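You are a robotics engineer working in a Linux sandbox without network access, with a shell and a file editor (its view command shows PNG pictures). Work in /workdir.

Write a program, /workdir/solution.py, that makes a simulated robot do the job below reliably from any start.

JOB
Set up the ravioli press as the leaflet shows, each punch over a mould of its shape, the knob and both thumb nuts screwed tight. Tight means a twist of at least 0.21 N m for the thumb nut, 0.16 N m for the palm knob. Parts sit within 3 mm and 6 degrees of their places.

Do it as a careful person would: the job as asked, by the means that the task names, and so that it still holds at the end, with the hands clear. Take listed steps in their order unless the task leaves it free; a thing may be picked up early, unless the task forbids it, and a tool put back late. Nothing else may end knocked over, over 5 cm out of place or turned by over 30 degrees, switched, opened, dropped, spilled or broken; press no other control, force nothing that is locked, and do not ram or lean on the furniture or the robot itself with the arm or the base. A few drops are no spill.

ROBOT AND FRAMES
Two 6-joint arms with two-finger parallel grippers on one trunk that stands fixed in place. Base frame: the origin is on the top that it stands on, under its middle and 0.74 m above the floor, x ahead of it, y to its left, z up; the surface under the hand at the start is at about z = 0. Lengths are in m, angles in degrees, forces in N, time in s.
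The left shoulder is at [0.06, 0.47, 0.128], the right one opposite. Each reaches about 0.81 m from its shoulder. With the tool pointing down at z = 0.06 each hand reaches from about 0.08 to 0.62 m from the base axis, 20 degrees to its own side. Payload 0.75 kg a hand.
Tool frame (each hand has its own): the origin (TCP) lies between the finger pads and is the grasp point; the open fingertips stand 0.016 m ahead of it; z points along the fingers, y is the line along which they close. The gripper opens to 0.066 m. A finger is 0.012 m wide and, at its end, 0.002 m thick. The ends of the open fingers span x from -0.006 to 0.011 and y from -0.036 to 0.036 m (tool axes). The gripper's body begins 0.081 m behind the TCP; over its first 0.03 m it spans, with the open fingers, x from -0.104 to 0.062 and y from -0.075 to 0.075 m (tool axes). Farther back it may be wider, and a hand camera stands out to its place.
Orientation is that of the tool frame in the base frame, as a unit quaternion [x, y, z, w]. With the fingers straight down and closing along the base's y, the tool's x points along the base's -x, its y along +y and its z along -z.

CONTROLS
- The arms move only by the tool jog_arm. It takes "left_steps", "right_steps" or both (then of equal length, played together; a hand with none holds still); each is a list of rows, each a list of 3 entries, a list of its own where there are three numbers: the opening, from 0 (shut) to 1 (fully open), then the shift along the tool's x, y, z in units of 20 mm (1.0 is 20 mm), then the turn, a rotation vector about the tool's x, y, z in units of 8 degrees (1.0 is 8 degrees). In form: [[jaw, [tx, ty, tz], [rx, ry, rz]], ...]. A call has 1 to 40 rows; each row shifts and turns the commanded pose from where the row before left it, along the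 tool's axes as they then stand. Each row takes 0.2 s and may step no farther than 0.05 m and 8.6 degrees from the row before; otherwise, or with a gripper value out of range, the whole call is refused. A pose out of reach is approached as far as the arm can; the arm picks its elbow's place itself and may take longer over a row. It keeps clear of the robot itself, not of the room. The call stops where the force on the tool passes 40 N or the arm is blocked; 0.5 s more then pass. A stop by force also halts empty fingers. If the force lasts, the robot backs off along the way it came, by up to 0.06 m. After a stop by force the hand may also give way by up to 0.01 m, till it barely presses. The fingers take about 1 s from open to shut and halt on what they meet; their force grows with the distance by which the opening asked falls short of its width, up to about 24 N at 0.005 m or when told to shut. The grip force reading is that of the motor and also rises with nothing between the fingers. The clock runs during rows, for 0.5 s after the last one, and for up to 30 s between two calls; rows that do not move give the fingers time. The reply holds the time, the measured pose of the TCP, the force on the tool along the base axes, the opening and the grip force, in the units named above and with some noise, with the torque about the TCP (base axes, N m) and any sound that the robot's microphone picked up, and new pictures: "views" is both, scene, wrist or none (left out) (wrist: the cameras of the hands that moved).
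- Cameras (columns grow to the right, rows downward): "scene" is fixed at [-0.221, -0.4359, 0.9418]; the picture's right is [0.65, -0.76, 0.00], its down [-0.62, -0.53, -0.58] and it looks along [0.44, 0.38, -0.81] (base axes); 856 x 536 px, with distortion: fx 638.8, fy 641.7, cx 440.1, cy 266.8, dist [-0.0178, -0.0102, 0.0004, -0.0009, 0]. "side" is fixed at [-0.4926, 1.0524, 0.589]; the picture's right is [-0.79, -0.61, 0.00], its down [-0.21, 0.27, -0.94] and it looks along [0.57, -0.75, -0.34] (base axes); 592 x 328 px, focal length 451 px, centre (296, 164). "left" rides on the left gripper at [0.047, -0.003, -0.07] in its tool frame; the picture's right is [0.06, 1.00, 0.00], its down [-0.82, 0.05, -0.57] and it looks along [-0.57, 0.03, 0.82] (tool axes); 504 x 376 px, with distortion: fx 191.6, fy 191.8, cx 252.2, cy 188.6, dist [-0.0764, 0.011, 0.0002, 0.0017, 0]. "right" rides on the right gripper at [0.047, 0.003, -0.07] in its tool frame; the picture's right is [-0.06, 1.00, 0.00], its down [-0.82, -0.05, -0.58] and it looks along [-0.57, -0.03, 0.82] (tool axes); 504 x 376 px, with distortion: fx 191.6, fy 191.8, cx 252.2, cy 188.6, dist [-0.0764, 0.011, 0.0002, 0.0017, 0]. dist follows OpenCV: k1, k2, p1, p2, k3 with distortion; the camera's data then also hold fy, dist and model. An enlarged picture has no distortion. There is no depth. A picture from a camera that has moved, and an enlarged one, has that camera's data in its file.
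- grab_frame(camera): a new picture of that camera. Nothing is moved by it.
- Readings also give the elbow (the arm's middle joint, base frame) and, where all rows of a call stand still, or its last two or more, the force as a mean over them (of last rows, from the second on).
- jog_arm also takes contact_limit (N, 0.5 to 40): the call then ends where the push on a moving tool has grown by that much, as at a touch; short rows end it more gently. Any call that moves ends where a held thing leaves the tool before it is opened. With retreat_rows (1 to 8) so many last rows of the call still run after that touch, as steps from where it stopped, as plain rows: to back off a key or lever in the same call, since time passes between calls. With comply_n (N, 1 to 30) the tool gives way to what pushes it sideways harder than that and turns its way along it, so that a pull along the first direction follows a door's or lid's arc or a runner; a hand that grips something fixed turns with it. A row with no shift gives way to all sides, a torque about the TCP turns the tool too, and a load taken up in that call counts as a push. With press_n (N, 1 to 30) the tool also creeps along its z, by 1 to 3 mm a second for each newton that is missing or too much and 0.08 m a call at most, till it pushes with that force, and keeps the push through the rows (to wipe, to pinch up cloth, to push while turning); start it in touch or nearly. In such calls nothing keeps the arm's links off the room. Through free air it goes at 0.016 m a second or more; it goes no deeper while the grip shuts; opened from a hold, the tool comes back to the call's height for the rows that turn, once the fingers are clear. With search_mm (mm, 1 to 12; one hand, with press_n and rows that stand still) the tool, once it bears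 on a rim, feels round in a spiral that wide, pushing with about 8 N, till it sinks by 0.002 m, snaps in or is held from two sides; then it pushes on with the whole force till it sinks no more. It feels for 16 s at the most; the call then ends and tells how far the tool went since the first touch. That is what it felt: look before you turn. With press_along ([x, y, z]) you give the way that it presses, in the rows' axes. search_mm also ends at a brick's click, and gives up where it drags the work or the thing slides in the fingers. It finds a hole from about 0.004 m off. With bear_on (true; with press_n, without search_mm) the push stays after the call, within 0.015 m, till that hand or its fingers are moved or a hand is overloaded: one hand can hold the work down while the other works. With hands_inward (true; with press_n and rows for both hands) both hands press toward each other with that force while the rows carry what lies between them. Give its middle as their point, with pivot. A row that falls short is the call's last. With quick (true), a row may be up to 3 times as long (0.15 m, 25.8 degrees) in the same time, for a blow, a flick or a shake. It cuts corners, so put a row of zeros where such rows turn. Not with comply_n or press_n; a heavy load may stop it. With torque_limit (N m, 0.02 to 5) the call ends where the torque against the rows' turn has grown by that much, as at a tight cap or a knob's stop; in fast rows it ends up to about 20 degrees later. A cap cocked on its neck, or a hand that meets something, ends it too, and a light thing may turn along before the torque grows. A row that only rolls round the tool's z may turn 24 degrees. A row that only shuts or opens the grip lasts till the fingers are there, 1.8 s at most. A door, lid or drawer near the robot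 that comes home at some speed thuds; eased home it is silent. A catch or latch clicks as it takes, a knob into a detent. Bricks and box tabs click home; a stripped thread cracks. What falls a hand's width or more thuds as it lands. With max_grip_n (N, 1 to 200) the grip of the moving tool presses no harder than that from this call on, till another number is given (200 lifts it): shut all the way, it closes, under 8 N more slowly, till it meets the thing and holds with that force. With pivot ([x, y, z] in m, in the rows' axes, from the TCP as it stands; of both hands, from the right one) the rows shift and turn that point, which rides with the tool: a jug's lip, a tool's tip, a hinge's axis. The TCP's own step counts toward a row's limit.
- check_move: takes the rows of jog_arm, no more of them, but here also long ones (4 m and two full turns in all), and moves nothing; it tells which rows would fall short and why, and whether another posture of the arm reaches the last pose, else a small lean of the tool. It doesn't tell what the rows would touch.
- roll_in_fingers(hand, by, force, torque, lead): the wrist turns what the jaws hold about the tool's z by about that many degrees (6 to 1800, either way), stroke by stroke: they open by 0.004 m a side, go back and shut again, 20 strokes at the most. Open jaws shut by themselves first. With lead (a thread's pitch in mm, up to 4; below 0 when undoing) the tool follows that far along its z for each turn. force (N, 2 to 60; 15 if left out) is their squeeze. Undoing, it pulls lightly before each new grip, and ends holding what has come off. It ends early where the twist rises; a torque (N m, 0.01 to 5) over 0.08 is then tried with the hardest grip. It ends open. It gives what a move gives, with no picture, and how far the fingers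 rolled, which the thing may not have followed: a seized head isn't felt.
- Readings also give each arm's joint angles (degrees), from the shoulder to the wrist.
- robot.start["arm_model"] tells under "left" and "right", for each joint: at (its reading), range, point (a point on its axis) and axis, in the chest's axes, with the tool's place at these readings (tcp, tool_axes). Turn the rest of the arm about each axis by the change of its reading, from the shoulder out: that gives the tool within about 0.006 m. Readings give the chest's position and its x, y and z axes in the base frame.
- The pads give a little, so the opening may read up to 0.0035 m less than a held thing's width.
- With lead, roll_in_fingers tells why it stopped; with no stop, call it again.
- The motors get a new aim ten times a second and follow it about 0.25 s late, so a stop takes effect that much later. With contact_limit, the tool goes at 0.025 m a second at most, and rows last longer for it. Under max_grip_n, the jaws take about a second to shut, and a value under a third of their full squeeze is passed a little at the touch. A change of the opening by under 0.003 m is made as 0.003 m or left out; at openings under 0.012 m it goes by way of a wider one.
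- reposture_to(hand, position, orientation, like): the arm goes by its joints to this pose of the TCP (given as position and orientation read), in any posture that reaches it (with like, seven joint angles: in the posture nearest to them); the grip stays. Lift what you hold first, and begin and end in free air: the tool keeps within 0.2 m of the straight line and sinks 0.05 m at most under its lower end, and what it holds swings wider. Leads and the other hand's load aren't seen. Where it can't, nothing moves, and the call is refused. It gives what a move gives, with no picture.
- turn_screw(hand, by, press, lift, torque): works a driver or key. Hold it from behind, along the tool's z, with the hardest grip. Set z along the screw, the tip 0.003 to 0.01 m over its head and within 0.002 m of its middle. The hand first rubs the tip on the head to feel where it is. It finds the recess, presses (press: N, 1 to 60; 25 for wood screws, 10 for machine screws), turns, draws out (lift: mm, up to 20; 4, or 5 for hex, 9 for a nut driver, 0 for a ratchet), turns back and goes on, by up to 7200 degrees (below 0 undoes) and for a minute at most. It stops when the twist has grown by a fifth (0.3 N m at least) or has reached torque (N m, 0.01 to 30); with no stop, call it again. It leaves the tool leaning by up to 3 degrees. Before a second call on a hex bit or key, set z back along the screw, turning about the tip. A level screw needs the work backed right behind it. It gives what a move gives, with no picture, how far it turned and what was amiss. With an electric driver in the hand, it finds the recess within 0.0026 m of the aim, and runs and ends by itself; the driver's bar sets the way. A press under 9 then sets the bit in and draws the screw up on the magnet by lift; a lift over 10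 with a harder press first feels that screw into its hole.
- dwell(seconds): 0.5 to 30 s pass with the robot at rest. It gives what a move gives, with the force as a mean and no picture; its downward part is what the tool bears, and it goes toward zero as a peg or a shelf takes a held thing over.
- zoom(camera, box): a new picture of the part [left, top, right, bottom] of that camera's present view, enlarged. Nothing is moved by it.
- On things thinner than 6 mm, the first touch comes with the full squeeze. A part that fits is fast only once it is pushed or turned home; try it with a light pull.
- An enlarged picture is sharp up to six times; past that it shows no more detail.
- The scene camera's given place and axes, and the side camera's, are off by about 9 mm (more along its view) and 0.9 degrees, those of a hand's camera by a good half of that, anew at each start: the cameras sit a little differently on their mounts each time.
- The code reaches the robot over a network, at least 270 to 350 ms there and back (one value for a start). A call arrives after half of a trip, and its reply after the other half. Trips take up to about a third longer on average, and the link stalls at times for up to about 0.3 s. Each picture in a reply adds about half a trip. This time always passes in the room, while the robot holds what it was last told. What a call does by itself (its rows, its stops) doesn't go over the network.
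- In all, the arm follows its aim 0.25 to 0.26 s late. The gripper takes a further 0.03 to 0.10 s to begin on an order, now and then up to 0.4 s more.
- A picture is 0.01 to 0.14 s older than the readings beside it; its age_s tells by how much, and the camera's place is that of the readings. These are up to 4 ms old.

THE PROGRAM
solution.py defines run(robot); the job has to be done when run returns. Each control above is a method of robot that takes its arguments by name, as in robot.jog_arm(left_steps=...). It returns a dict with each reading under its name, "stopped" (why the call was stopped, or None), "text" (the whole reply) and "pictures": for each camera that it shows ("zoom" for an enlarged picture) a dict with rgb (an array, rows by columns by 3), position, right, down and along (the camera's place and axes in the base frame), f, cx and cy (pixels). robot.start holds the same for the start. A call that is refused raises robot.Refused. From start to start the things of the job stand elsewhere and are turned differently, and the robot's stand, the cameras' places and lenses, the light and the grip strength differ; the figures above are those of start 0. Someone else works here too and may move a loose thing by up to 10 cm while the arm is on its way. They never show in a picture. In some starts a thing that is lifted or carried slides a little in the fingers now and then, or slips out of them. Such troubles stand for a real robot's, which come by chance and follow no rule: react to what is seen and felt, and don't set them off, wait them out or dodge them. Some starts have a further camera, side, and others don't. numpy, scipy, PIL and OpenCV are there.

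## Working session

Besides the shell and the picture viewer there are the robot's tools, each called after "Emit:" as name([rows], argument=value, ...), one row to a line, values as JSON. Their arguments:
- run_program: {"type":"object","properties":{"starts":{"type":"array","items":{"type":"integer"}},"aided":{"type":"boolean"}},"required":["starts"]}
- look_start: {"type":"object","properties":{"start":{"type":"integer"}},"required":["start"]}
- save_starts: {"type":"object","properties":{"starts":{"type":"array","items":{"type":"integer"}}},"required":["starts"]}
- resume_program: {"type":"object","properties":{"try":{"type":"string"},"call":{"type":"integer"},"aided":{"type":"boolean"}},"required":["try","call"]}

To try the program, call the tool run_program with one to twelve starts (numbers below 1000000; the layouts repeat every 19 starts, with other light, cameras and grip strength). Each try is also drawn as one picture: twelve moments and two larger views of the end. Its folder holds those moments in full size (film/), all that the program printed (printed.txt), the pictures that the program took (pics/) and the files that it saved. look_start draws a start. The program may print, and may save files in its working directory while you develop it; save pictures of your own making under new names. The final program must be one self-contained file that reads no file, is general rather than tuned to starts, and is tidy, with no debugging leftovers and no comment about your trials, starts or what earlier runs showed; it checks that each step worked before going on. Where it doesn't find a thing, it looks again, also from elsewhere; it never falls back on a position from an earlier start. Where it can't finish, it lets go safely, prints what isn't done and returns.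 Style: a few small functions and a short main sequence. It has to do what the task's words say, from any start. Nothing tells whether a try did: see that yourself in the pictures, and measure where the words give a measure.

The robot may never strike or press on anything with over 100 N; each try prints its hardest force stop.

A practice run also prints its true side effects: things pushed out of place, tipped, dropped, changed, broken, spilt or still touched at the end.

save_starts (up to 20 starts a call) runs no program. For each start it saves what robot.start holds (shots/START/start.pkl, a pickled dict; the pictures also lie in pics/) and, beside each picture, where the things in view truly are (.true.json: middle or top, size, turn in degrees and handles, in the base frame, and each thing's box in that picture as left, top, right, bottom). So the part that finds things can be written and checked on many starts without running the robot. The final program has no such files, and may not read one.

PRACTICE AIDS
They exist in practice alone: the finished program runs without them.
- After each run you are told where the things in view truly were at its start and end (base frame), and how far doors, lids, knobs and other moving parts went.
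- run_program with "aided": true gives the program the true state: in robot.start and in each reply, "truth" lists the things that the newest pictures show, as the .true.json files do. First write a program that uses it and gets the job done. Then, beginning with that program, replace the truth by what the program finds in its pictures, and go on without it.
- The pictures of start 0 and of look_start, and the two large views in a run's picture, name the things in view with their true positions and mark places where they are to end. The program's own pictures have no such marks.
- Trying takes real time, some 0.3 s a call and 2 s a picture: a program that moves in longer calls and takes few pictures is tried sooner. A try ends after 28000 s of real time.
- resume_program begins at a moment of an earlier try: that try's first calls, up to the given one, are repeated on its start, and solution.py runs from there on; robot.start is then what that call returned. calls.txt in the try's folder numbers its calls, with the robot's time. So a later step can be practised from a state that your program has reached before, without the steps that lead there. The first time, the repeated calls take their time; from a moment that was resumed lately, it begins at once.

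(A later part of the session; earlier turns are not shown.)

View /workdir/out/t2.png

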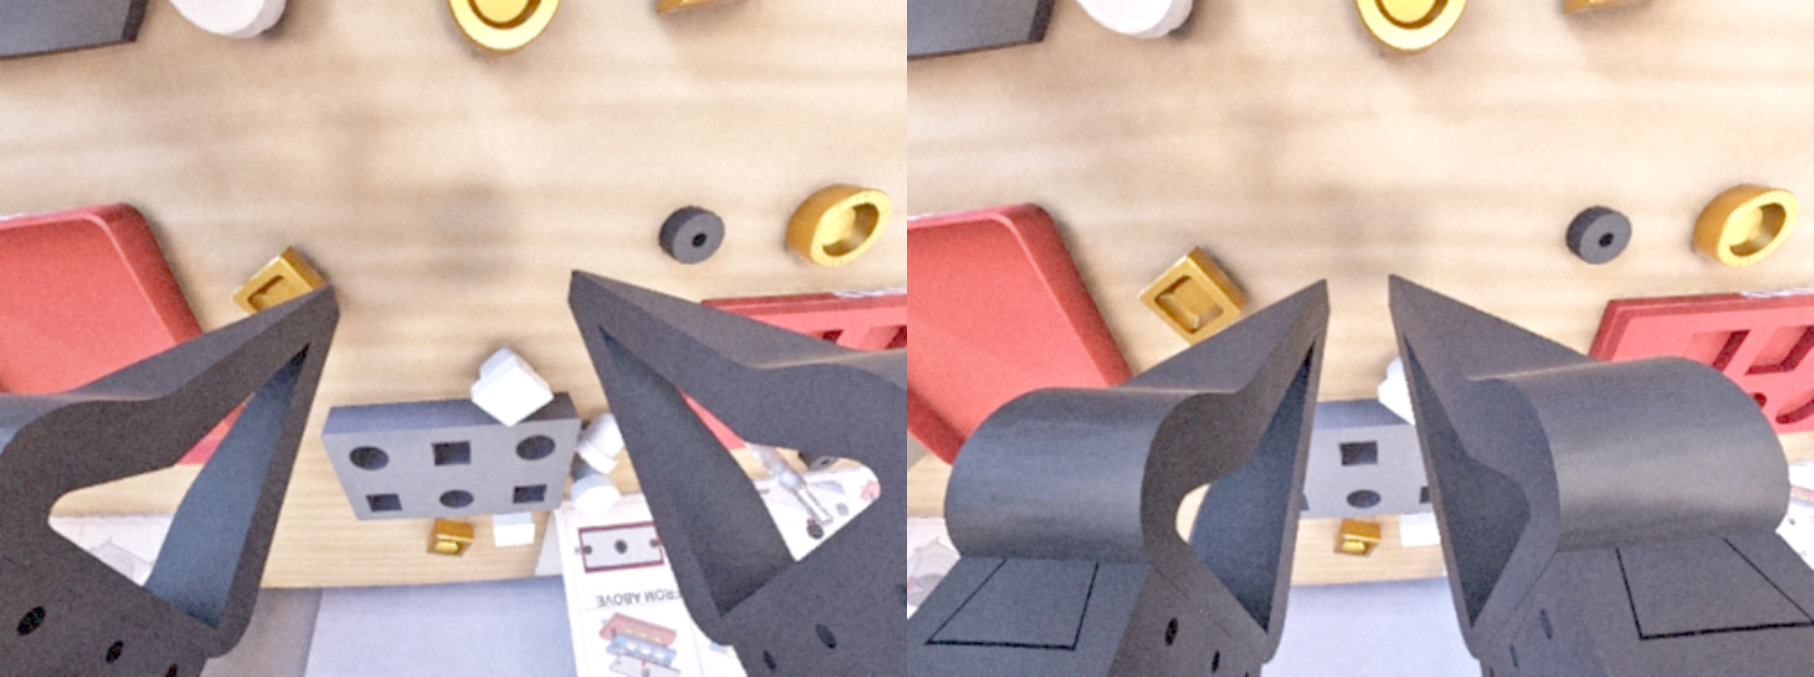

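```bash
cd /workdir && ls . dev out runs shots | head -150 && cat dev/lib.py
```

```text
.:
dev
out
pics
runs
shots
solution.py
start0

dev:
__pycache__
fr.py
fr2.py
fr3.py
geo1.py
geo2.py
geo3.py
geo4.py
geo5.py
geo6.py
lib.py
montage.py
tile.py
truth.py
vis.py

out:
fing.pkl
m0.png
m1.png
m2.png
m3.png
m4.png
poses.pkl
t.png
t2.png
t3.png
z0.png
z1.png
z10.png
z11.png
z12.png
z13.png
z14.png
z15.png
z16.png
z17.png
z18.png
z19.png
z2.png
z20.png
z21.png
z22.png
z23.png
z24.png
z25.png
z26.png
z27.png
z28.png
z3.png
z4.png
z5.png
z6.png
z7.png
z8.png
z9.png

runs:
002_start0
003_start0
005_start0
005_start12
005_start3
006_start12
007_start0
007_start5
008_start0

shots:
0
1
10
11
12
13
14
15
16
17
18
19
2
20
23
3
36
38
39
4
42
5
55
6
7
8
9
import numpy as np, pickle, os, time, cv2
from scipy.spatial.transform import Rotation as Rot
np.set_printoptions(suppress=True,linewidth=200,precision=4)
def rot(v): return cv2.Rodrigues(np.asarray(v,float))[0]
def rotvec(R): return Rot.from_matrix(R).as_rotvec()
def frame(R=np.eye(3),p=(0,0,0)):
    T=np.eye(4); T[:3,:3]=R; T[:3,3]=p; return T
inv=np.linalg.inv
def tf(T,P): return np.asarray(P)@T[:3,:3].T+T[:3,3]
def pose(r,h): return frame(Rot.from_quat(r[h+'_orientation']).as_matrix(),r[h+'_position'])
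def Rz(a): return rot([0,0,np.radians(a)])
def Ry(a): return rot([0,np.radians(a),0])
def Rx(a): return rot([np.radians(a),0,0])
def down(x,y,z,yaw=0,lean=0,side=0):
    # lean>0: fingers point outward along heading yaw
    return frame(Rz(yaw)@Ry(-lean)@Rx(side)@np.diag([-1.,1,-1]),(x,y,z))
L1,L2,L3=0.30585,0.3,0.19975
def shoulder(h): return np.array([.06,.47 if h=='left' else -.47,.128])
def fk(h,q):
    # q in rad: azimuth, shoulder pitch from vertical, elbow bend, forearm roll, wrist pitch, tool roll
    R=rot([0,0,q[0]])@rot([0,q[1],0]); p=shoulder(h)+R[:,2]*L1
    R=R@rot([0,q[2],0]); p=p+R[:,2]*L2
    R=R@rot([0,0,q[3]])@rot([0,q[4],0])@rot([0,0,q[5]])
    return frame(R,p+R[:,2]*L3)
def ik(h,T):
    w=T[:3,3]-L3*T[:3,2]-shoulder(h); d=np.linalg.norm(w)
    e=np.arccos(np.clip((d*d-L1*L1-L2*L2)/(2*L1*L2),-1,1))
    a=np.arctan2(w[1],w[0]); s=np.arctan2(np.hypot(*w[:2]),w[2])-np.arctan2(L2*np.sin(e),L1+L2*np.cos(e))
    M=(rot([0,0,a])@rot([0,s+e,0])).T@T[:3,:3]
    return np.array([a,s,e,np.arctan2(M[1,2],M[0,2]),np.arccos(M[2,2]),np.arctan2(M[2,1],-M[2,0])])
def wristdist(h,T): return np.linalg.norm(T[:3,3]-L3*T[:3,2]-shoulder(h))
def rows(A,B,jaw,step=0.03,deg=8):
    rv=rotvec(A[:3,:3].T@B[:3,:3]); d=B[:3,3]-A[:3,3]
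    n=max(1,int(np.ceil(max(np.linalg.norm(d)/step,np.degrees(np.linalg.norm(rv))/deg))))
    R=A[:3,:3].copy(); out=[]
    for i in range(n):
        out.append([jaw,list(R.T@d/n/0.02),list(np.degrees(rv)/n/8)]); R=R@rot(rv/n)
    return out
def still(jaw,n): return [[jaw,[0,0,0],[0,0,0]]]*n
def err(T,M):
    return np.round((M[:3,3]-T[:3,3])*1000,1), np.round(np.degrees(rotvec(M[:3,:3]@T[:3,:3].T)),2)
class Cam:
    def __init__(s,p):
        s.rgb=p['rgb']; s.f=np.array([p['f'],p.get('fy',p['f'])]); s.c=np.array([p['cx'],p['cy']])
        s.dist=np.array(p.get('dist',np.zeros(5)),float)
        U,_,V=np.linalg.svd(np.array([p['right'],p['down'],p['along']]).T)
        s.T=frame(U@V,p['position']); s.T0=s.T.copy()
    def pix(s,Q):
        x,y=Q[...,0]/Q[...,2],Q[...,1]/Q[...,2]; k1,k2,p1,p2,k3=s.dist; r=x*x+y*y; g=1+r*(k1+r*(k2+r*k3))
        return np.stack([x*g+2*p1*x*y+p2*(r+2*x*x),y*g+p1*(r+2*y*y)+2*p2*x*y],-1)*s.f+s.c
    def project(s,P,T=None): return s.pix(tf(inv(s.T if T is None else T),P))
    def norm(s,uv):
        K=np.array([[s.f[0],0,s.c[0]],[0,s.f[1],s.c[1]],[0,0,1]])
        n=cv2.undistortPointsIter(np.asarray(uv,float).reshape(-1,1,2),K,s.dist,None,None,(3,40,1e-6)).reshape(-1,2)
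        return np.c_[n,np.ones(len(n))]
    def ground(s,uv,z):
        d=s.norm(uv)@s.T[:3,:3].T; return s.T[:3,3]+d*((z-s.T[2,3])/d[:,2])[:,None]
def loadpic(f):
    import json
    p=json.load(open(f[:-4]+'.json')); p['rgb']=cv2.imread(f)[:,:,::-1].copy(); return Cam(p)
```

```bash
cd /workdir && cat dev/vis.py && cat dev/truth.py dev/tile.py && cat solution.py
```

```text
from lib import *
from collections import namedtuple
from scipy.ndimage import map_coordinates
Block=namedtuple('Block','x y hx hy r z0 z1 in0 in1',defaults=(0,0))   # mm; z0==z1: a hole's rim
def disc(r,z0,z1,x=0,y=0,in0=0,in1=0): return Block(x,y,r,r,r,z0,z1,in0,in1)
def box(hx,hy,r,z0,z1,x=0,y=0,in0=0,in1=0): return Block(x,y,hx,hy,r,z0,z1,in0,in1)
def ring(b,n=None):
    if b.r==b.hx:
        a=np.linspace(0,2*np.pi,40,endpoint=False); N=np.c_[np.cos(a),np.sin(a)]; return N*b.r+(b.x,b.y),N
    P,N=[],[]
    for k in range(4):
        n=np.array([np.cos(k*np.pi/2),np.sin(k*np.pi/2)]).round(); t=np.array([-n[1],n[0]]); h=np.array([b.hx,b.hy])-b.r
        m=10 if h@abs(t)<35 else 30
        for s in np.linspace(-1,1,m+2)[1:-1]: P.append((n+s*t)*h+n*b.r); N.append(n)
        d=(n+t)/2**.5; P.append((n+t)*h+d*b.r); N.append(d)
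    return np.array(P)+(b.x,b.y),np.array(N)
def sdf(b,xy):
    q=np.abs(xy-(b.x,b.y))-(b.hx-b.r,b.hy-b.r)
    return np.linalg.norm(np.maximum(q,0),axis=-1)+np.minimum(q.max(-1),0)-b.r
def hidden(blocks,P,eye):
    out=np.zeros(len(P),bool); d=eye-P
    for b in blocks:
        if b.z1==b.z0: continue
        s=np.linspace(0,1,12); z=b.z0+s*(b.z1-b.z0); t=(z-P[:,2:])/d[:,2:]
        out|=((t>1e-4)&(t<1)&(sdf(b,P[:,None,:2]+t[...,None]*d[:,None,:2])+b.in0+s*(b.in1-b.in0)<-.3)).any(1)
    return out
def edges(blocks,eye,fixed=None):
    """all edge samples (mm) with tangents, and which of them are visible"""
    P,T,V=[],[],[]
    for b in blocks:
        p,n=ring(b); t=np.c_[-n[:,1],n[:,0],0*n[:,0]]
        top=np.c_[p-n*b.in1,np.full(len(p),b.z1)]; P.append(top); T.append(t); V.append(np.ones(len(p),bool))
        if b.z0==b.z1: continue
        low=np.c_[p-n*b.in0,np.full(len(p),b.z0)]; up=top-low
        facing=(np.cross(t,up)*(eye-low)).sum(1)
        P.append(low); T.append(t); V.append(facing>0)
        a=np.abs(facing); sil=np.zeros(len(p),bool)
        for k in(1,-1): sil|=(facing*np.roll(facing,k)<0)&((a<np.roll(a,k)) if b.r==b.hx else (np.abs(n).max(1)<.9))
        for s in(.2,.4,.6,.8): P.append(low+s*up); T.append(up/np.linalg.norm(up,axis=1)[:,None]); V.append(sil)
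    P,T,V=np.vstack(P),np.vstack(T),np.concatenate(V)
    if fixed is None: V[V]=~hidden(blocks,P[V],eye)
    else: V=fixed
    return P[V]/1000,T[V],V
def lab(cam):
    if not hasattr(cam,'lab'): cam.lab=cv2.GaussianBlur(cv2.cvtColor(cam.rgb.astype(np.float32)/255,cv2.COLOR_RGB2Lab),(0,0),.7)
    return cam.lab
def sample(img,uv): return cv2.remap(img,uv[...,0].astype(np.float32)-OFF,uv[...,1].astype(np.float32)-OFF,cv2.INTER_LINEAR,borderMode=cv2.BORDER_REPLICATE)
OFF=.5
def search(cam,uv,n,R):
    s=np.arange(-R-1,R+1.01,.5); t=n[:,::-1]*(1,-1)
    prof=sum(sample(lab(cam),uv[:,None]+s[:,None]*n[:,None]+k*t[:,None]) for k in(-1.5,0,1.5))/3
    g=np.linalg.norm(prof[:,2:]-prof[:,:-2],axis=2); s=s[2:-2]; a,b,c=g[:,:-2],g[:,1:-1],g[:,2:]
    sc=np.where((b>=a)&(b>c),np.sqrt(b)*np.exp(-(s/R)**2),0); k=sc.argmax(1); i=np.arange(len(k)); a,b,c=a[i,k],b[i,k],c[i,k]
    return s[k]+.25*(a-c)/np.minimum(a-2*b+c,-1e-6)*(sc[i,k]>0),np.clip(b/3-.3,0,1)*(sc[i,k]>0)
def fit(cams,fn,x,sigma,Rs=(8,5,3,2,2)):
    """fn(x) -> list of (cam index, blocks, T object->camera)"""
    x=np.array(x,float); x0=x.copy(); sigma=np.array(sigma,float)
    for R in Rs:
        items=fn(x); Vs=[];U=[];Nn=[];D=[];W=[]
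        for ci,b,T in items:
            cam=cams[ci]; P,t,V=edges(b,inv(T)[:3,3]*1000); Q=tf(T,P); uv=cam.pix(Q); d=cam.pix(tf(T,P+t*1e-4))-uv
            n=d[:,::-1]*(1,-1)/np.linalg.norm(d,axis=1)[:,None]; o,w=search(cam,uv,n,R)
            H,Wd=cam.rgb.shape[:2]; w*=(Q[:,2]>.4*np.linalg.norm(Q,axis=1))&(uv>3).all(1)&(uv<(Wd-3,H-3)).all(1)
            if hasattr(cam,'mask'): w*=sample(cam.mask,uv[None])[0]==0
            Vs.append(V);U.append(uv);Nn.append(n);D.append(o);W.append(w)
        def pr(x): return np.concatenate([(cams[ci].pix(tf(T,edges(b,inv(T)[:3,3]*1000,V)[0]))*n).sum(1) for (ci,b,T),V,n in zip(fn(x),Vs,Nn)])
        p0=pr(x); J=np.array([(pr(x+e*1e-3)-p0)*1e3 for e in np.diag(sigma)]).T; d=np.concatenate(D); w=np.concatenate(W); dx=np.zeros(len(x))
        for it in range(8):
            r=d-J@dx; ww=w/(1+(r/max(.4,R/2*.7**it))**2)**2
            dx=np.linalg.solve(J.T@(J*ww[:,None])+np.eye(len(x)),J.T@(ww*d)-(x-x0)/sigma)
        x=x+dx*sigma
    r=d-J@dx
    return x,((w>.3)&(abs(r)<.8)).sum()/max(1,(w>0).sum()),np.median(abs(r[w>.3]))
def draw(cam,items,k=1):
    im=cv2.resize(cam.rgb[:,:,::-1],None,fx=k,fy=k,interpolation=cv2.INTER_CUBIC)
    for b,T in items:
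        P,t,V=edges(b,inv(T)[:3,3]*1000); Q=tf(T,P)
        for p in cam.pix(Q[Q[:,2]>.01]):
            if abs(p).max()<5000: cv2.circle(im,tuple(((p*k-.5)*16).astype(int).tolist()),16,(0,255,0),-1,cv2.LINE_AA,4)
    return im
def D6(x): return frame(rot(x[:3]),x[3:6])
def flat(x,y,yaw,z=0): return frame(Rz(yaw),(x,y,z))
def orient(cam,blur):
    L=lab(cam); gx=cv2.Sobel(L,-1,1,0)/8; gy=cv2.Sobel(L,-1,0,1)/8
    a,b,c=(gx*gx).sum(2),(gx*gy).sum(2),(gy*gy).sum(2)
    return cv2.GaussianBlur(np.dstack([a-c,2*b])/(a+c+6)[...,None],(0,0),blur)
def shift_search(cam,O,blocks,T,R):
    P,t,V=edges(blocks,inv(T)[:3,3]*1000); uv=cam.pix(tf(T,P)); d=cam.pix(tf(T,P+t*1e-4))-uv; a=2*np.arctan2(d[:,1],d[:,0])
    H,W=O.shape[:2]; Op=np.pad(O,((2*R,2*R),(2*R,2*R),(0,0))); S=np.zeros((2*R+1,2*R+1),np.float32)
    for (u,v),a in zip(uv.astype(int),a):
        if -R<=u<W+R and -R<=v<H+R: S-=Op[v+R:v+3*R+1,u+R:u+3*R+1]@np.float32([np.cos(a),np.sin(a)])
    k=np.unravel_index(S.argmax(),S.shape); return S.max()/len(P),np.array(k[::-1])-R,P,uv
BASE=[box(67,134,3,24,24)]+[disc(22.4,24,24,31,k*62) for k in(-1,0,1)]+[box(21.4,21.4,.5,24,24,-31,k*62) for k in(-1,0,1)]+[d for s in(-1,1) for d in(disc(6,24,96,0,s*113),disc(4,101,117,0,s*113))]
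import glob,json
def truth(s):
    T={}
    for f in glob.glob(f'/workdir/shots/{s}/pics/*.true.json'):
        for t in json.load(open(f))['things']: T[(t['name'],tuple(t['centre']))]=t
    return list(T.values())
import sys, cv2, numpy as np
def tile(ims,cols,w=None):
    if w: ims=[cv2.resize(i,(w,int(i.shape[0]*w/i.shape[1])),interpolation=cv2.INTER_AREA if w<i.shape[1] else cv2.INTER_CUBIC) for i in ims]
    H=max(i.shape[0] for i in ims); W=max(i.shape[1] for i in ims)
    rows=-(-len(ims)//cols); out=np.zeros((rows*H,cols*W,3),np.uint8)
    for k,i in enumerate(ims): out[k//cols*H:k//cols*H+i.shape[0],k%cols*W:k%cols*W+i.shape[1]]=i
    return out
if __name__=='__main__':
    cols=int(sys.argv[1]); w=int(sys.argv[2]); ims=[]
    for f in sys.argv[3:]:
        i=cv2.imread(f); cv2.putText(i,f.split('/')[-1][:-4],(4,i.shape[0]-6),0,.55,(0,255,255),1); ims.append(i)
    cv2.imwrite('/workdir/out/t.png',tile(ims,cols,w))
import sys; sys.path.insert(0,'/workdir/dev')
from lib import *
LOG=[]
def run(robot):
    cmd={h:pose(robot.start,h) for h in ('left','right')}
    def go(h,T,jaw=1,tag='',n=1,**k):
        r=robot.jog_arm(**{h+'_steps':rows(cmd[h],T,jaw,**k)+[[jaw,[0,0,0],[0,0,s*.15]] for s in (1,-1)]+still(jaw,n)}); cmd[h]=T
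        LOG.append((tag,T,r)); return r
    go('left',down(.3,.45,.28))
    h='right'
    T=down(.35,-.03,.08,55,12)
    go(h,down(.3,-.1,.2,55,12))
    r=robot.reposture_to(hand=h,position=list(cmd[h][:3,3]),orientation=list(Rot.from_matrix(cmd[h][:3,:3]).as_quat())); LOG.append(('rep',cmd[h],r))
    go(h,cmd[h],tag='after')
    T=down(.25,.1,.1,70,15)
    go(h,down(.25,.1,.16,70,15))
    go(h,T); q0=ik(h,T)
    for j,(st,n) in enumerate([(.05,10),(.2,10),(.15,8),(.1,8),(.1,8),(.1,5)]):
        q=q0.copy()
        for s in [1]*n+[-1]*(2*n)+[1]*n:
            q[j]+=np.radians(st*s); go(h,fk(h,q),tag=j)
    pickle.dump(LOG,open('log.pkl','wb'))
```

View /workdir/start0/pics/000_scene.png

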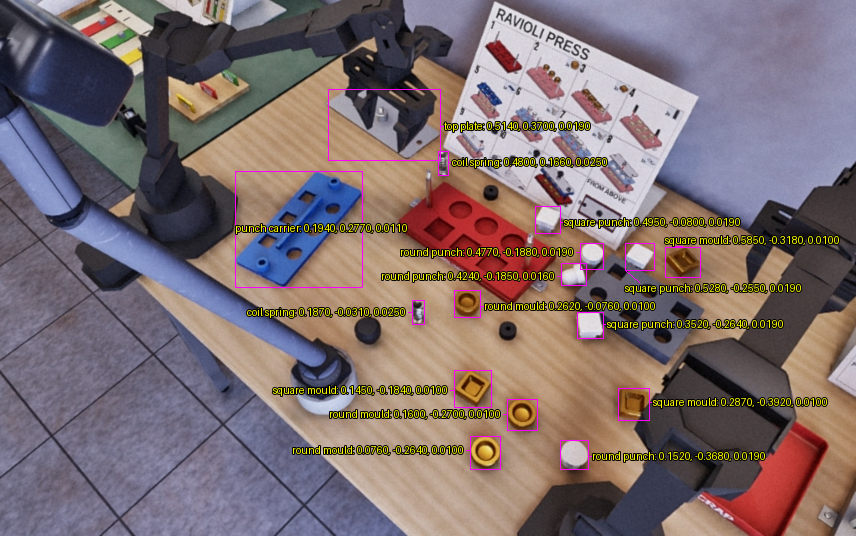

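```bash
cd /workdir && for f in geo2 geo3 geo4 geo5 geo6; do echo "#### $f"; cat dev/$f.py; done; ls runs/005_start0/pics | head -80 | tr '\n' ' '; ls runs/005_start0
```

```text
#### geo2
from geo1 import *
from vis import *
from tile import tile
cams=[C[6],C[7],C[10],C[11],C[9],C[8]]
def base(hx,hy,z,px,py,rr,rs): return [box(hx,hy,3,z,z)]+[disc(rr,z,z,px,k*py) for k in(-1,0,1)]+[box(rs,rs,.5,z,z,-px,k*py) for k in(-1,0,1)]
Ti=inv(C[6].T)
f=lambda x:[(0,base(x[3],x[4],22,*x[5:9]),Ti@flat(*x[:3]))]
x,q,m=fit(cams,f,[.381,.0,0,67,135,31,62,23,22],[.01,.01,3]+[3]*6); print('base',x,q,m); xb=x
def posts(y,z,r,z2,r2): return [d for s in(-1,1) for d in(disc(r,22,z,0,s*y),disc(r2,z+6,z2,0,s*y))]
g=lambda x:[(0,posts(*x[3:]),Ti@flat(*x[:3]))]
x2,q,m=fit(cams,g,[*x[:3],114,91,6,116,4],[.001,.001,.1]+[3]*5); print('posts',x2,q,m)
ims=[draw(cams[0],[i[1:] for i in f(x)+g(x2)])]
def carrier(t,px,py,rr,rs,y,ro,ri,rl,rw,rh): return [box(56,128,6,0,t)]+[disc(rr,t,t,px,k*py) for k in(-1,0,1)]+[box(rs,rs,.5,t,t,-px,k*py) for k in(-1,0,1)]+[d for s in(-1,1) for d in(disc(ro,t,22,0,s*y),disc(ri,22,22,0,s*y))]+[box(rw,rl,.5,t,rh)]
f=lambda x:[(1,carrier(*x[3:]),Ti@flat(*x[:3]))]
x,q,m=fit(cams,f,[.194,.277,-78,8,31,62,15,14,114,13,6.5,70,4.5,22],[.01,.01,3]+[3]*11); print('carrier',x,q,m)
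ims.append(draw(cams[1],[i[1:] for i in f(x)]))
f=lambda x:[(3,[disc(x[2],0,x[3]),disc(x[4],x[3],x[3])],Ti@flat(x[0],x[1],0)),(3,[disc(x[7],0,x[8]),disc(x[9],x[8],x[10]),disc(x[9],x[10],x[11],in1=x[12])],Ti@flat(x[5],x[6],0)),(3,[disc(x[15],x[17],19.5),disc(x[16],20,20)],Ti@flat(x[13],x[14],0))]
x,q,m=fit(cams,f,[.2657,-.1622,15,16,4,.1075,.011,13,20,22,31,38,6,.262,-.076,22,15,2],[.01,.01,3,3,3,.01,.01]+[3]*6+[.01,.01,3,3,3]); print('nut,knob',x,q,m)
ims.append(draw(cams[3],[i[1:] for i in f(x)]))
f=lambda x:[(5,[box(52,128,x[3],0,x[4]),disc(x[5],x[4],x[6]),disc(x[7],x[6],37)]+[disc(x[8],x[4],x[4],0,s*x[9]) for s in(1,-1)],Ti@flat(*x[:3]))]
x,q,m=fit(cams,f,[.514,.37,-2,8,4,13,25,4,6,114],[.01,.01,3]+[3]*7); print('plate',x,q,m)
ims.append(draw(cams[5],[i[1:] for i in f(x)]))
cv2.imwrite('/workdir/out/t.png',tile(ims,2))
#### geo3
from vis import *
from tile import tile
from scipy.optimize import least_squares
B=flat(.38,0,0); out={}
for s in (0,12,3):
    B=flat(.34 if s==3 else .38,0,0)
    L=pickle.load(open(f'../runs/005_start{s}/log.pkl','rb')); ims=[]
    for i,(h,T,r) in enumerate(L[:-1]):
        if L[i+1][0].startswith('zoom') and abs(T[1,3])<.2:
            raw=Cam(r['pictures'][h]); zo=Cam(L[i+1][2]['pictures']['zoom'])
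            for c in(raw,zo): c.mask=cv2.dilate(((lab(c)[...,0]<30)&(np.abs(lab(c)[...,1])<10)).astype(np.float32),np.ones((7,7)))
            O=orient(raw,2); best=[]
            for yaw in(-4,-2,0,2,4):
                for dz in(-.016,-.008,0,.008,.016):
                    Tm=inv(raw.T)@B@flat(0,0,yaw,dz); best.append((*shift_search(raw,O,BASE,Tm,30),Tm))
            sc,d,P,uv,Tm=max(best,key=lambda b:b[0]); ok=(uv>0).all(1)&(uv<(504,376)).all(1)
            x=least_squares(lambda x:(raw.pix(tf(D6(np.r_[x,0,0,0])@Tm,P[ok]))-uv[ok]-d).ravel(),np.zeros(3)).x; Tm=D6(np.r_[x,0,0,0])@Tm
            x,q,m=fit([raw],lambda x:[(0,BASE,D6(x)@Tm)],np.zeros(6),[.05]*3+[.02]*3,(8,6,5,4,3,2,2)); Tr=D6(x)@Tm
            x,q2,m2=fit([zo],lambda x:[(0,BASE,D6(x)@Tr)],np.zeros(6),[.05]*3+[.02]*3,(5,3,2,2)); Tz=D6(x)@Tr
            Ct=B@inv(Tz); A=pose(r,h); Tt=Ct@inv(raw.T)@A
            if q2<.8: print(s,h,np.round([q,m,q2,m2],2),'raw-zoom',*err(B@inv(Tr),Ct),'tcp err',*err(A,Tt),(inv(A)@raw.T)[:3,3],np.degrees(ik(h,A)).round())
            out.setdefault((s,h),[]).append((A,zo.T,Ct,q2,r[h+'_joint angles']))
            ims.append(draw(zo,[(BASE,Tz)]))
    if s==0: cv2.imwrite('../out/t.png',tile(ims[:12],4,480))
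pickle.dump(out,open('../out/poses.pkl','wb'))
#### geo4
from vis import *
from scipy.optimize import least_squares
out=pickle.load(open('../out/poses.pkl','rb'))
for (s,h),L in out.items():
    L=[l for l in L if l[3]>.8]
    M=np.mean([inv(l[0])@l[1] for l in L],0); U,_,V=np.linalg.svd(M[:3,:3]); M[:3,:3]=U@V
    Q=[ik(h,l[1]@inv(M)) for l in L]
    for name,sig in(('joints+mount',[.03]*6+[.01]*3+[.006]*3+[1e-6]*6),('all',[.03]*6+[.01]*3+[.006]*3+[.01]*3+[.01]*3)):
        sig=np.array(sig)
        def res(x):
            x=x*sig; r=[]
            for q,l in zip(Q,L):
                E=inv(D6(x[12:])@fk(h,q+x[:6])@D6(x[6:12]))@l[2]@inv(M); r.append(np.r_[E[:3,3]*1000,np.degrees(rotvec(E[:3,:3]))])
            return np.array(r)
        x=least_squares(lambda x:np.r_[(res(x)/([.4]*3+[.1]*3)).ravel(),x],np.zeros(18)).x; y=x*sig
        print(s,h,name,'rms',np.sqrt((res(x)**2).mean(0)).round(2),'dq',np.degrees(y[:6]).round(1),'mount',np.degrees(y[6:9]).round(1),(y[9:12]*1000).round(1),'world',np.degrees(y[12:15]).round(1),(y[15:]*1000).round(1))
#### geo5
from vis import *
from truth import truth
from tile import tile
import json
from scipy.optimize import least_squares
ims=[]; CAM={}
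for s in range(19):
    d=pickle.load(open(f'../shots/{s}/start.pkl','rb')); c=Cam(d['pictures']['scene'])
    T=[t for t in json.load(open(f'../shots/{s}/pics/000_scene.true.json'))['things'] if t['size'][0]<.1]
    P=np.array([t['centre'] for t in T]); U=np.array([np.reshape(t['box'],(2,2)).mean(0) for t in T])
    x=least_squares(lambda x:np.r_[(c.project(P,c.T@D6(x))-U).ravel(),x/.01],np.zeros(6),loss='soft_l1').x; c.T=c.T@D6(x); CAM[s]=c
    X,Y=np.meshgrid(np.arange(.8,-.15,-.0025),np.arange(.7,-.8,-.0025),indexing='ij')
    top=sample(c.rgb,c.project(np.dstack([X,Y,0*X+.024]).reshape(-1,3)).reshape(*X.shape,2))
    f=top.astype(float); red=((f[...,0]>1.9*f[...,1])&(f[...,0]>50)&(f[...,2]>.6*f[...,1])&(abs(Y)<.3)&(X<.5)&(X>.2)).astype(np.float32)
    S=cv2.blur(red,(107,53)); k=np.unravel_index(S.argmax(),S.shape); x0=[X[k],Y[k],0]
    best=max((fit([c],lambda x:[(0,BASE,inv(c.T)@flat(*x))],np.add(x0,[0,dy,0]),[.01,.01,3],(5,4,3,2)) for dy in(-.02,0,.02)),key=lambda b:b[1]); print(s,best[0].round(3),round(best[1],2))
    ims.append(top[:,:,::-1])
cv2.imwrite('../out/t.png',tile([ims[i] for i in (0,1,3,4,5,11)],3))
def tri(obs):
    return least_squares(lambda p:np.concatenate([CAM[s].project(p)-uv for s,uv in obs]),[0,0,.3]).x.round(3)
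print('pole foot top',tri([(0,(326,378)),(1,(590,356)),(8,(310,243)),(12,(562,245))]))
print('pole knee',tri([(0,(66,207)),(1,(778,243)),(10,(728,118)),(11,(80,122)),(14,(750,200))]))
print('head',tri([(1,(776,165)),(10,(720,40)),(14,(756,82)),(2,(180,100))]))
print('leaflet top',tri([(0,(494,2)),(12,(81,250)),(13,(705,138)),(8,(665,117))]),tri([(0,(698,97)),(12,(150,104)),(13,(728,292)),(8,(690,247))]))
print('arm base',CAM[13].ground([(281,492),(337,467),(353,420),(333,380),(228,472)],0.005),CAM[13].ground([(283,463)],.01))
print('tray',CAM[5].ground([(610,320),(684,362),(638,444)],.025),CAM[2].ground([(560,365),(621,421),(562,470),(499,409)],.025))
#### geo6
from vis import *
from tile import tile
MO={(0,'right'):([-.3,-.5,-.2],[-1.2,0,-1]),(0,'left'):([-.4,-.2,.3],[3.1,1.9,-3.7]),(12,'right'):([-.2,.7,.2],[4.6,-4.9,-10.1]),(12,'left'):([.2,-.1,.1],[-3.5,.5,5.3]),(3,'right'):([.2,0,-.3],[3.6,-2.2,.2]),(3,'left'):([.5,-.7,-.1],[2.7,.1,2])}
from scipy.optimize import least_squares
obs=[]; keys=list(MO); M0=[]
for s,h in keys:
    L=pickle.load(open(f'../runs/005_start{s}/log.pkl','rb'))
    M=np.mean([inv(pose(r,h))@Cam(r['pictures'][h]).T for g,T,r in L if g==h and r['pictures']],0); U,_,V=np.linalg.svd(M[:3,:3]); M[:3,:3]=U@V
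    M0.append(D6(np.r_[np.radians(MO[s,h][0]),np.array(MO[s,h][1])/1000])@M)
    for i,(g,T,r) in enumerate(L[:-1]):
        if g==h and L[i+1][0].startswith('zoom') and abs(T[1,3])>.2: obs.append((len(M0)-1,Cam(L[i+1][2]['pictures']['zoom']),r[h+'_gripper_width'],Cam(r['pictures'][h])))
print([o[2] for o in obs[:10]])
c=obs[2][1]; c.T=M0[0]; print(obs[2][2],c.ground([(150,162),(157,160),(166,207),(340,149),(348,148),(337,195)],.016)*1000)
c=obs[0][3]; c.T=M0[0]
cv2.imwrite('../out/t2.png',tile([cv2.resize(np.clip((obs[k][3].rgb[:,:,::-1]/255.)**.5*300,0,255).astype(np.uint8),None,fx=1.8,fy=1.8) for k in(0,3)],2))
pickle.dump((obs,M0),open('../out/fing.pkl','wb'))
000_left.json 000_left.png 000_right.json 000_right.png 000_scene.json 000_scene.png 000_side.json 000_side.png 001_left.json 001_left.png 004_right.json 004_right.png 005_zoom.json 005_zoom.png 006_right.json 006_right.png 008_zoom.json 008_zoom.png 009_right.json 009_right.png 010_zoom.json 010_zoom.png 011_right.json 011_right.png 013_zoom.json 013_zoom.png 014_right.json 014_right.png 015_zoom.json 015_zoom.png 016_right.json 016_right.png 018_zoom.json 018_zoom.png 019_right.json 019_right.png 020_zoom.json 020_zoom.png 021_right.json 021_right.png 023_zoom.json 023_zoom.png 024_right.json 024_right.png 026_zoom.json 026_zoom.png 027_right.json 027_right.png 028_zoom.json 028_zoom.png 031_right.json 031_right.png 033_right.json 033_right.png 034_zoom.json 034_zoom.png 035_right.json 035_right.png 036_zoom.json 036_zoom.png 038_right.json 038_right.png 039_zoom.json 039_zoom.png 040_right.json 040_right.png 041_zoom.json 041_zoom.png 043_right.json 043_right.png 044_zoom.json 044_zoom.png 045_right.json 045_right.png 048_left.json 048_left.png 050_zoom.json 050_zoom.png 051_left.json 051_left.png calls.txt
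film
film.png
log.pkl
pics
printed.txt
solution.py
```

```bash
cd /workdir && python dev/tile.py 3 640 shots/{1,2,3,4,5,6,7,8,9}/pics/*scene.png
```

```text
(no output)
```

View /workdir/out/t.png

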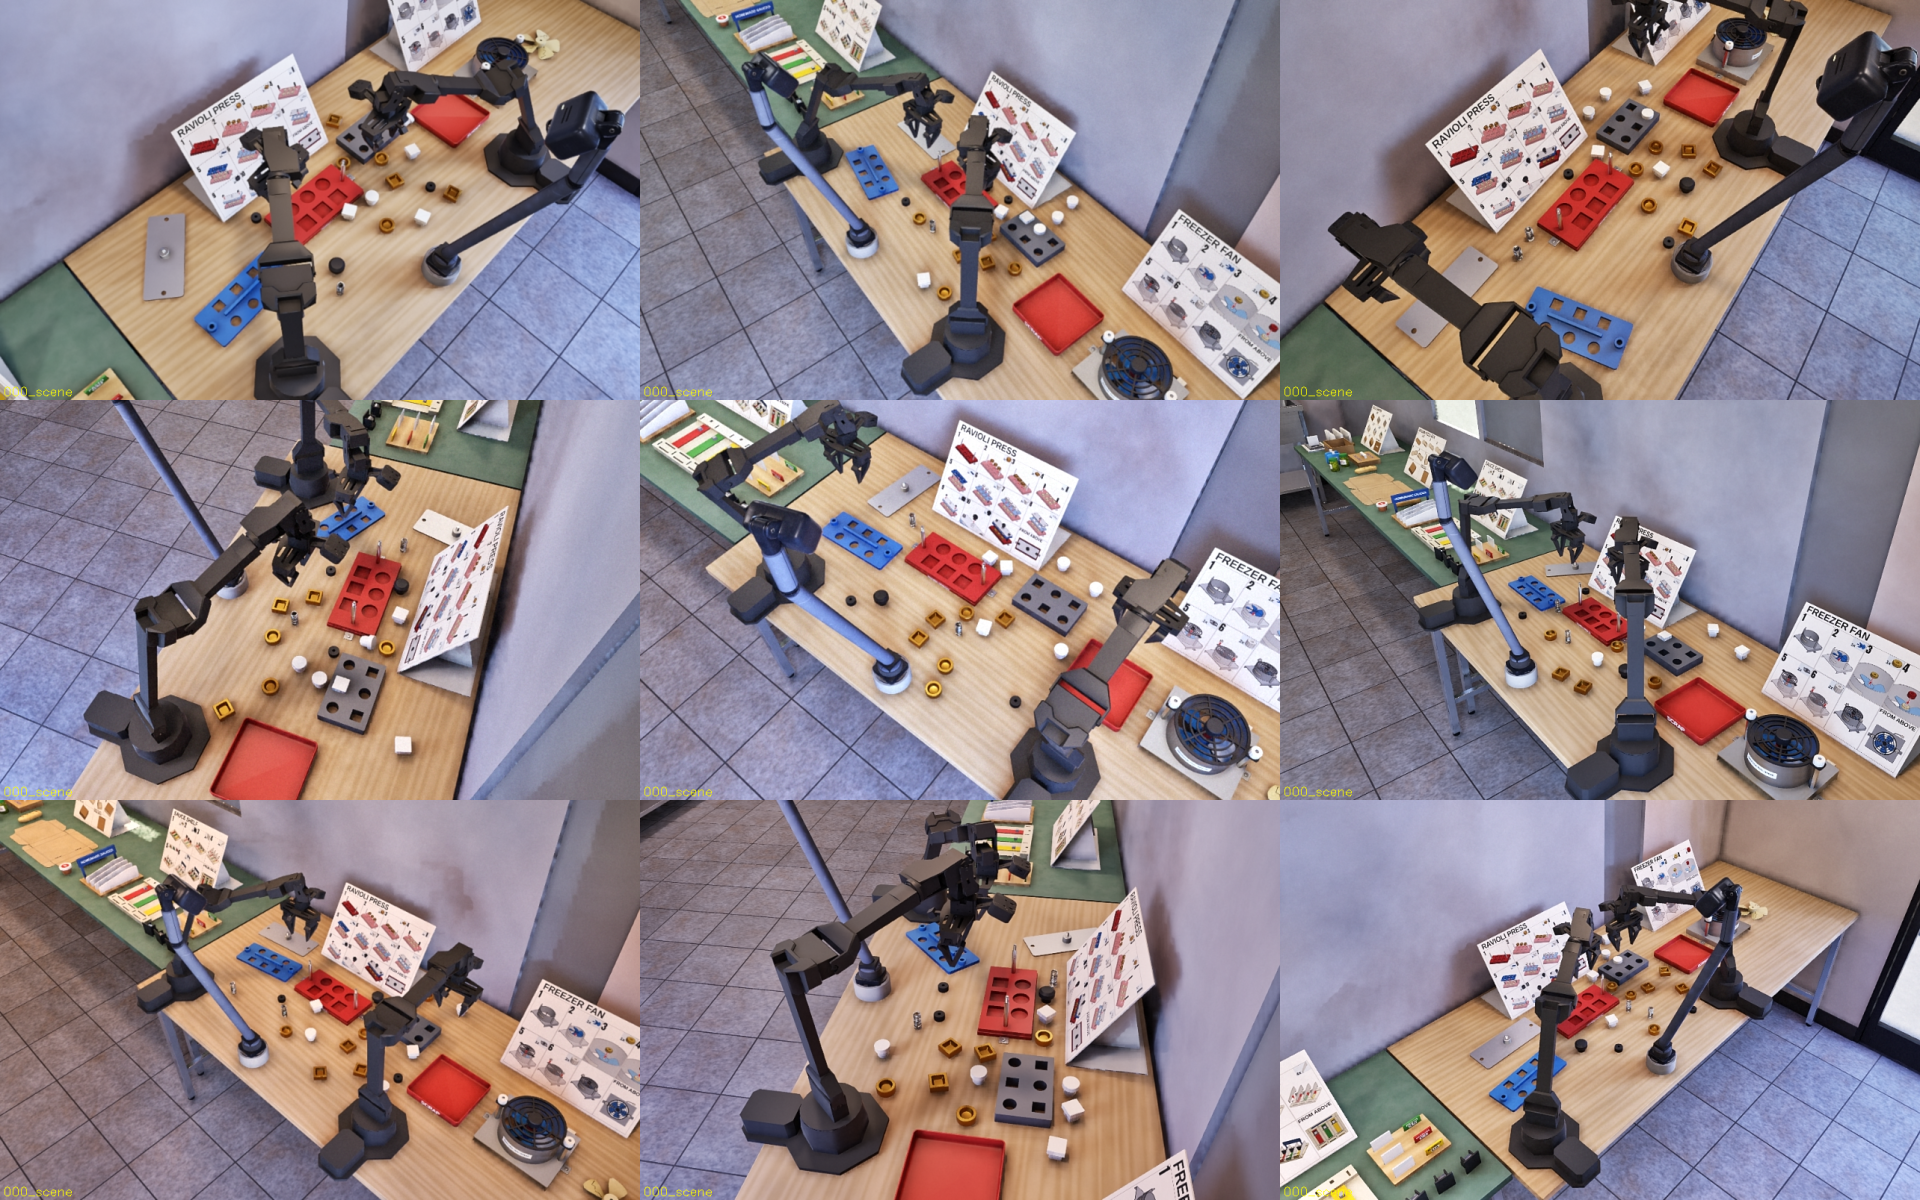

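```bash
cd /workdir/dev && sed -i "s/if t\['size'\]\[0\]<.1\]/if t['size'][0]<.1 and 'box' in t]/; s/red=((f\[...,0\]>1.9\*f\[...,1\])&(f\[...,0\]>50)&(f\[...,2\]>.6\*f\[...,1\])/red=((f[...,0]>2.2*f[...,1])\&(f[...,0]>50)\&(f[...,2]>.75*f[...,1])/" geo5.py && python geo5.py
```

```text
0 [ 0.376 -0.003 -0.197] 0.89
1 [0.378 0.103 0.012] 0.89
2 [ 0.378 -0.004 -0.499] 0.69
3 [0.328 0.002 0.121] 0.86
4 [ 0.382  0.097 -0.244] 0.88
5 [ 0.378  0.097 -0.407] 0.88
6 [ 0.37   0.095 -3.493] 0.6
7 [ 0.376 -0.004  0.009] 0.88
8 [ 0.381 -0.004 -0.13 ] 0.89
9 [0.366 0.003 0.317] 0.55
10 [0.369 0.113 0.301] 0.45
11 [ 0.327  0.097 -0.263] 0.87
12 [0.379 0.005 0.106] 0.8
13 [ 0.38  -0.005 -0.101] 0.87
14 [0.378 0.003 0.1  ] 0.88
15 [ 0.383 -0.004 -0.272] 0.89
16 [0.38  0.005 0.258] 0.86
17 [ 0.381 -0.004 -0.054] 0.84
18 [ 0.378 -0.003 -0.276] 0.9
pole foot top [ 0.001 -0.     0.029]
pole knee [-0.161 -0.002  0.567]
head [-0.116  0.001  0.683]
leaflet top [0.682 0.206 0.259] [ 0.685 -0.214  0.255]
arm base [[ 0.103  -0.5707  0.005 ]
 [ 0.1689 -0.5116  0.005 ]
 [ 0.1622 -0.4297  0.005 ]
 [ 0.0984 -0.3668  0.005 ]
 [ 0.009  -0.5653  0.005 ]] [[ 0.0867 -0.5305  0.01  ]]
tray [[ 0.414  -0.3724  0.025 ]
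 [ 0.4191 -0.5357  0.025 ]
 [ 0.216  -0.5449  0.025 ]] [[ 0.4096 -0.4615  0.025 ]
 [ 0.4128 -0.6432  0.025 ]
 [ 0.2359 -0.648   0.025 ]
 [ 0.2269 -0.4644  0.025 ]]
```

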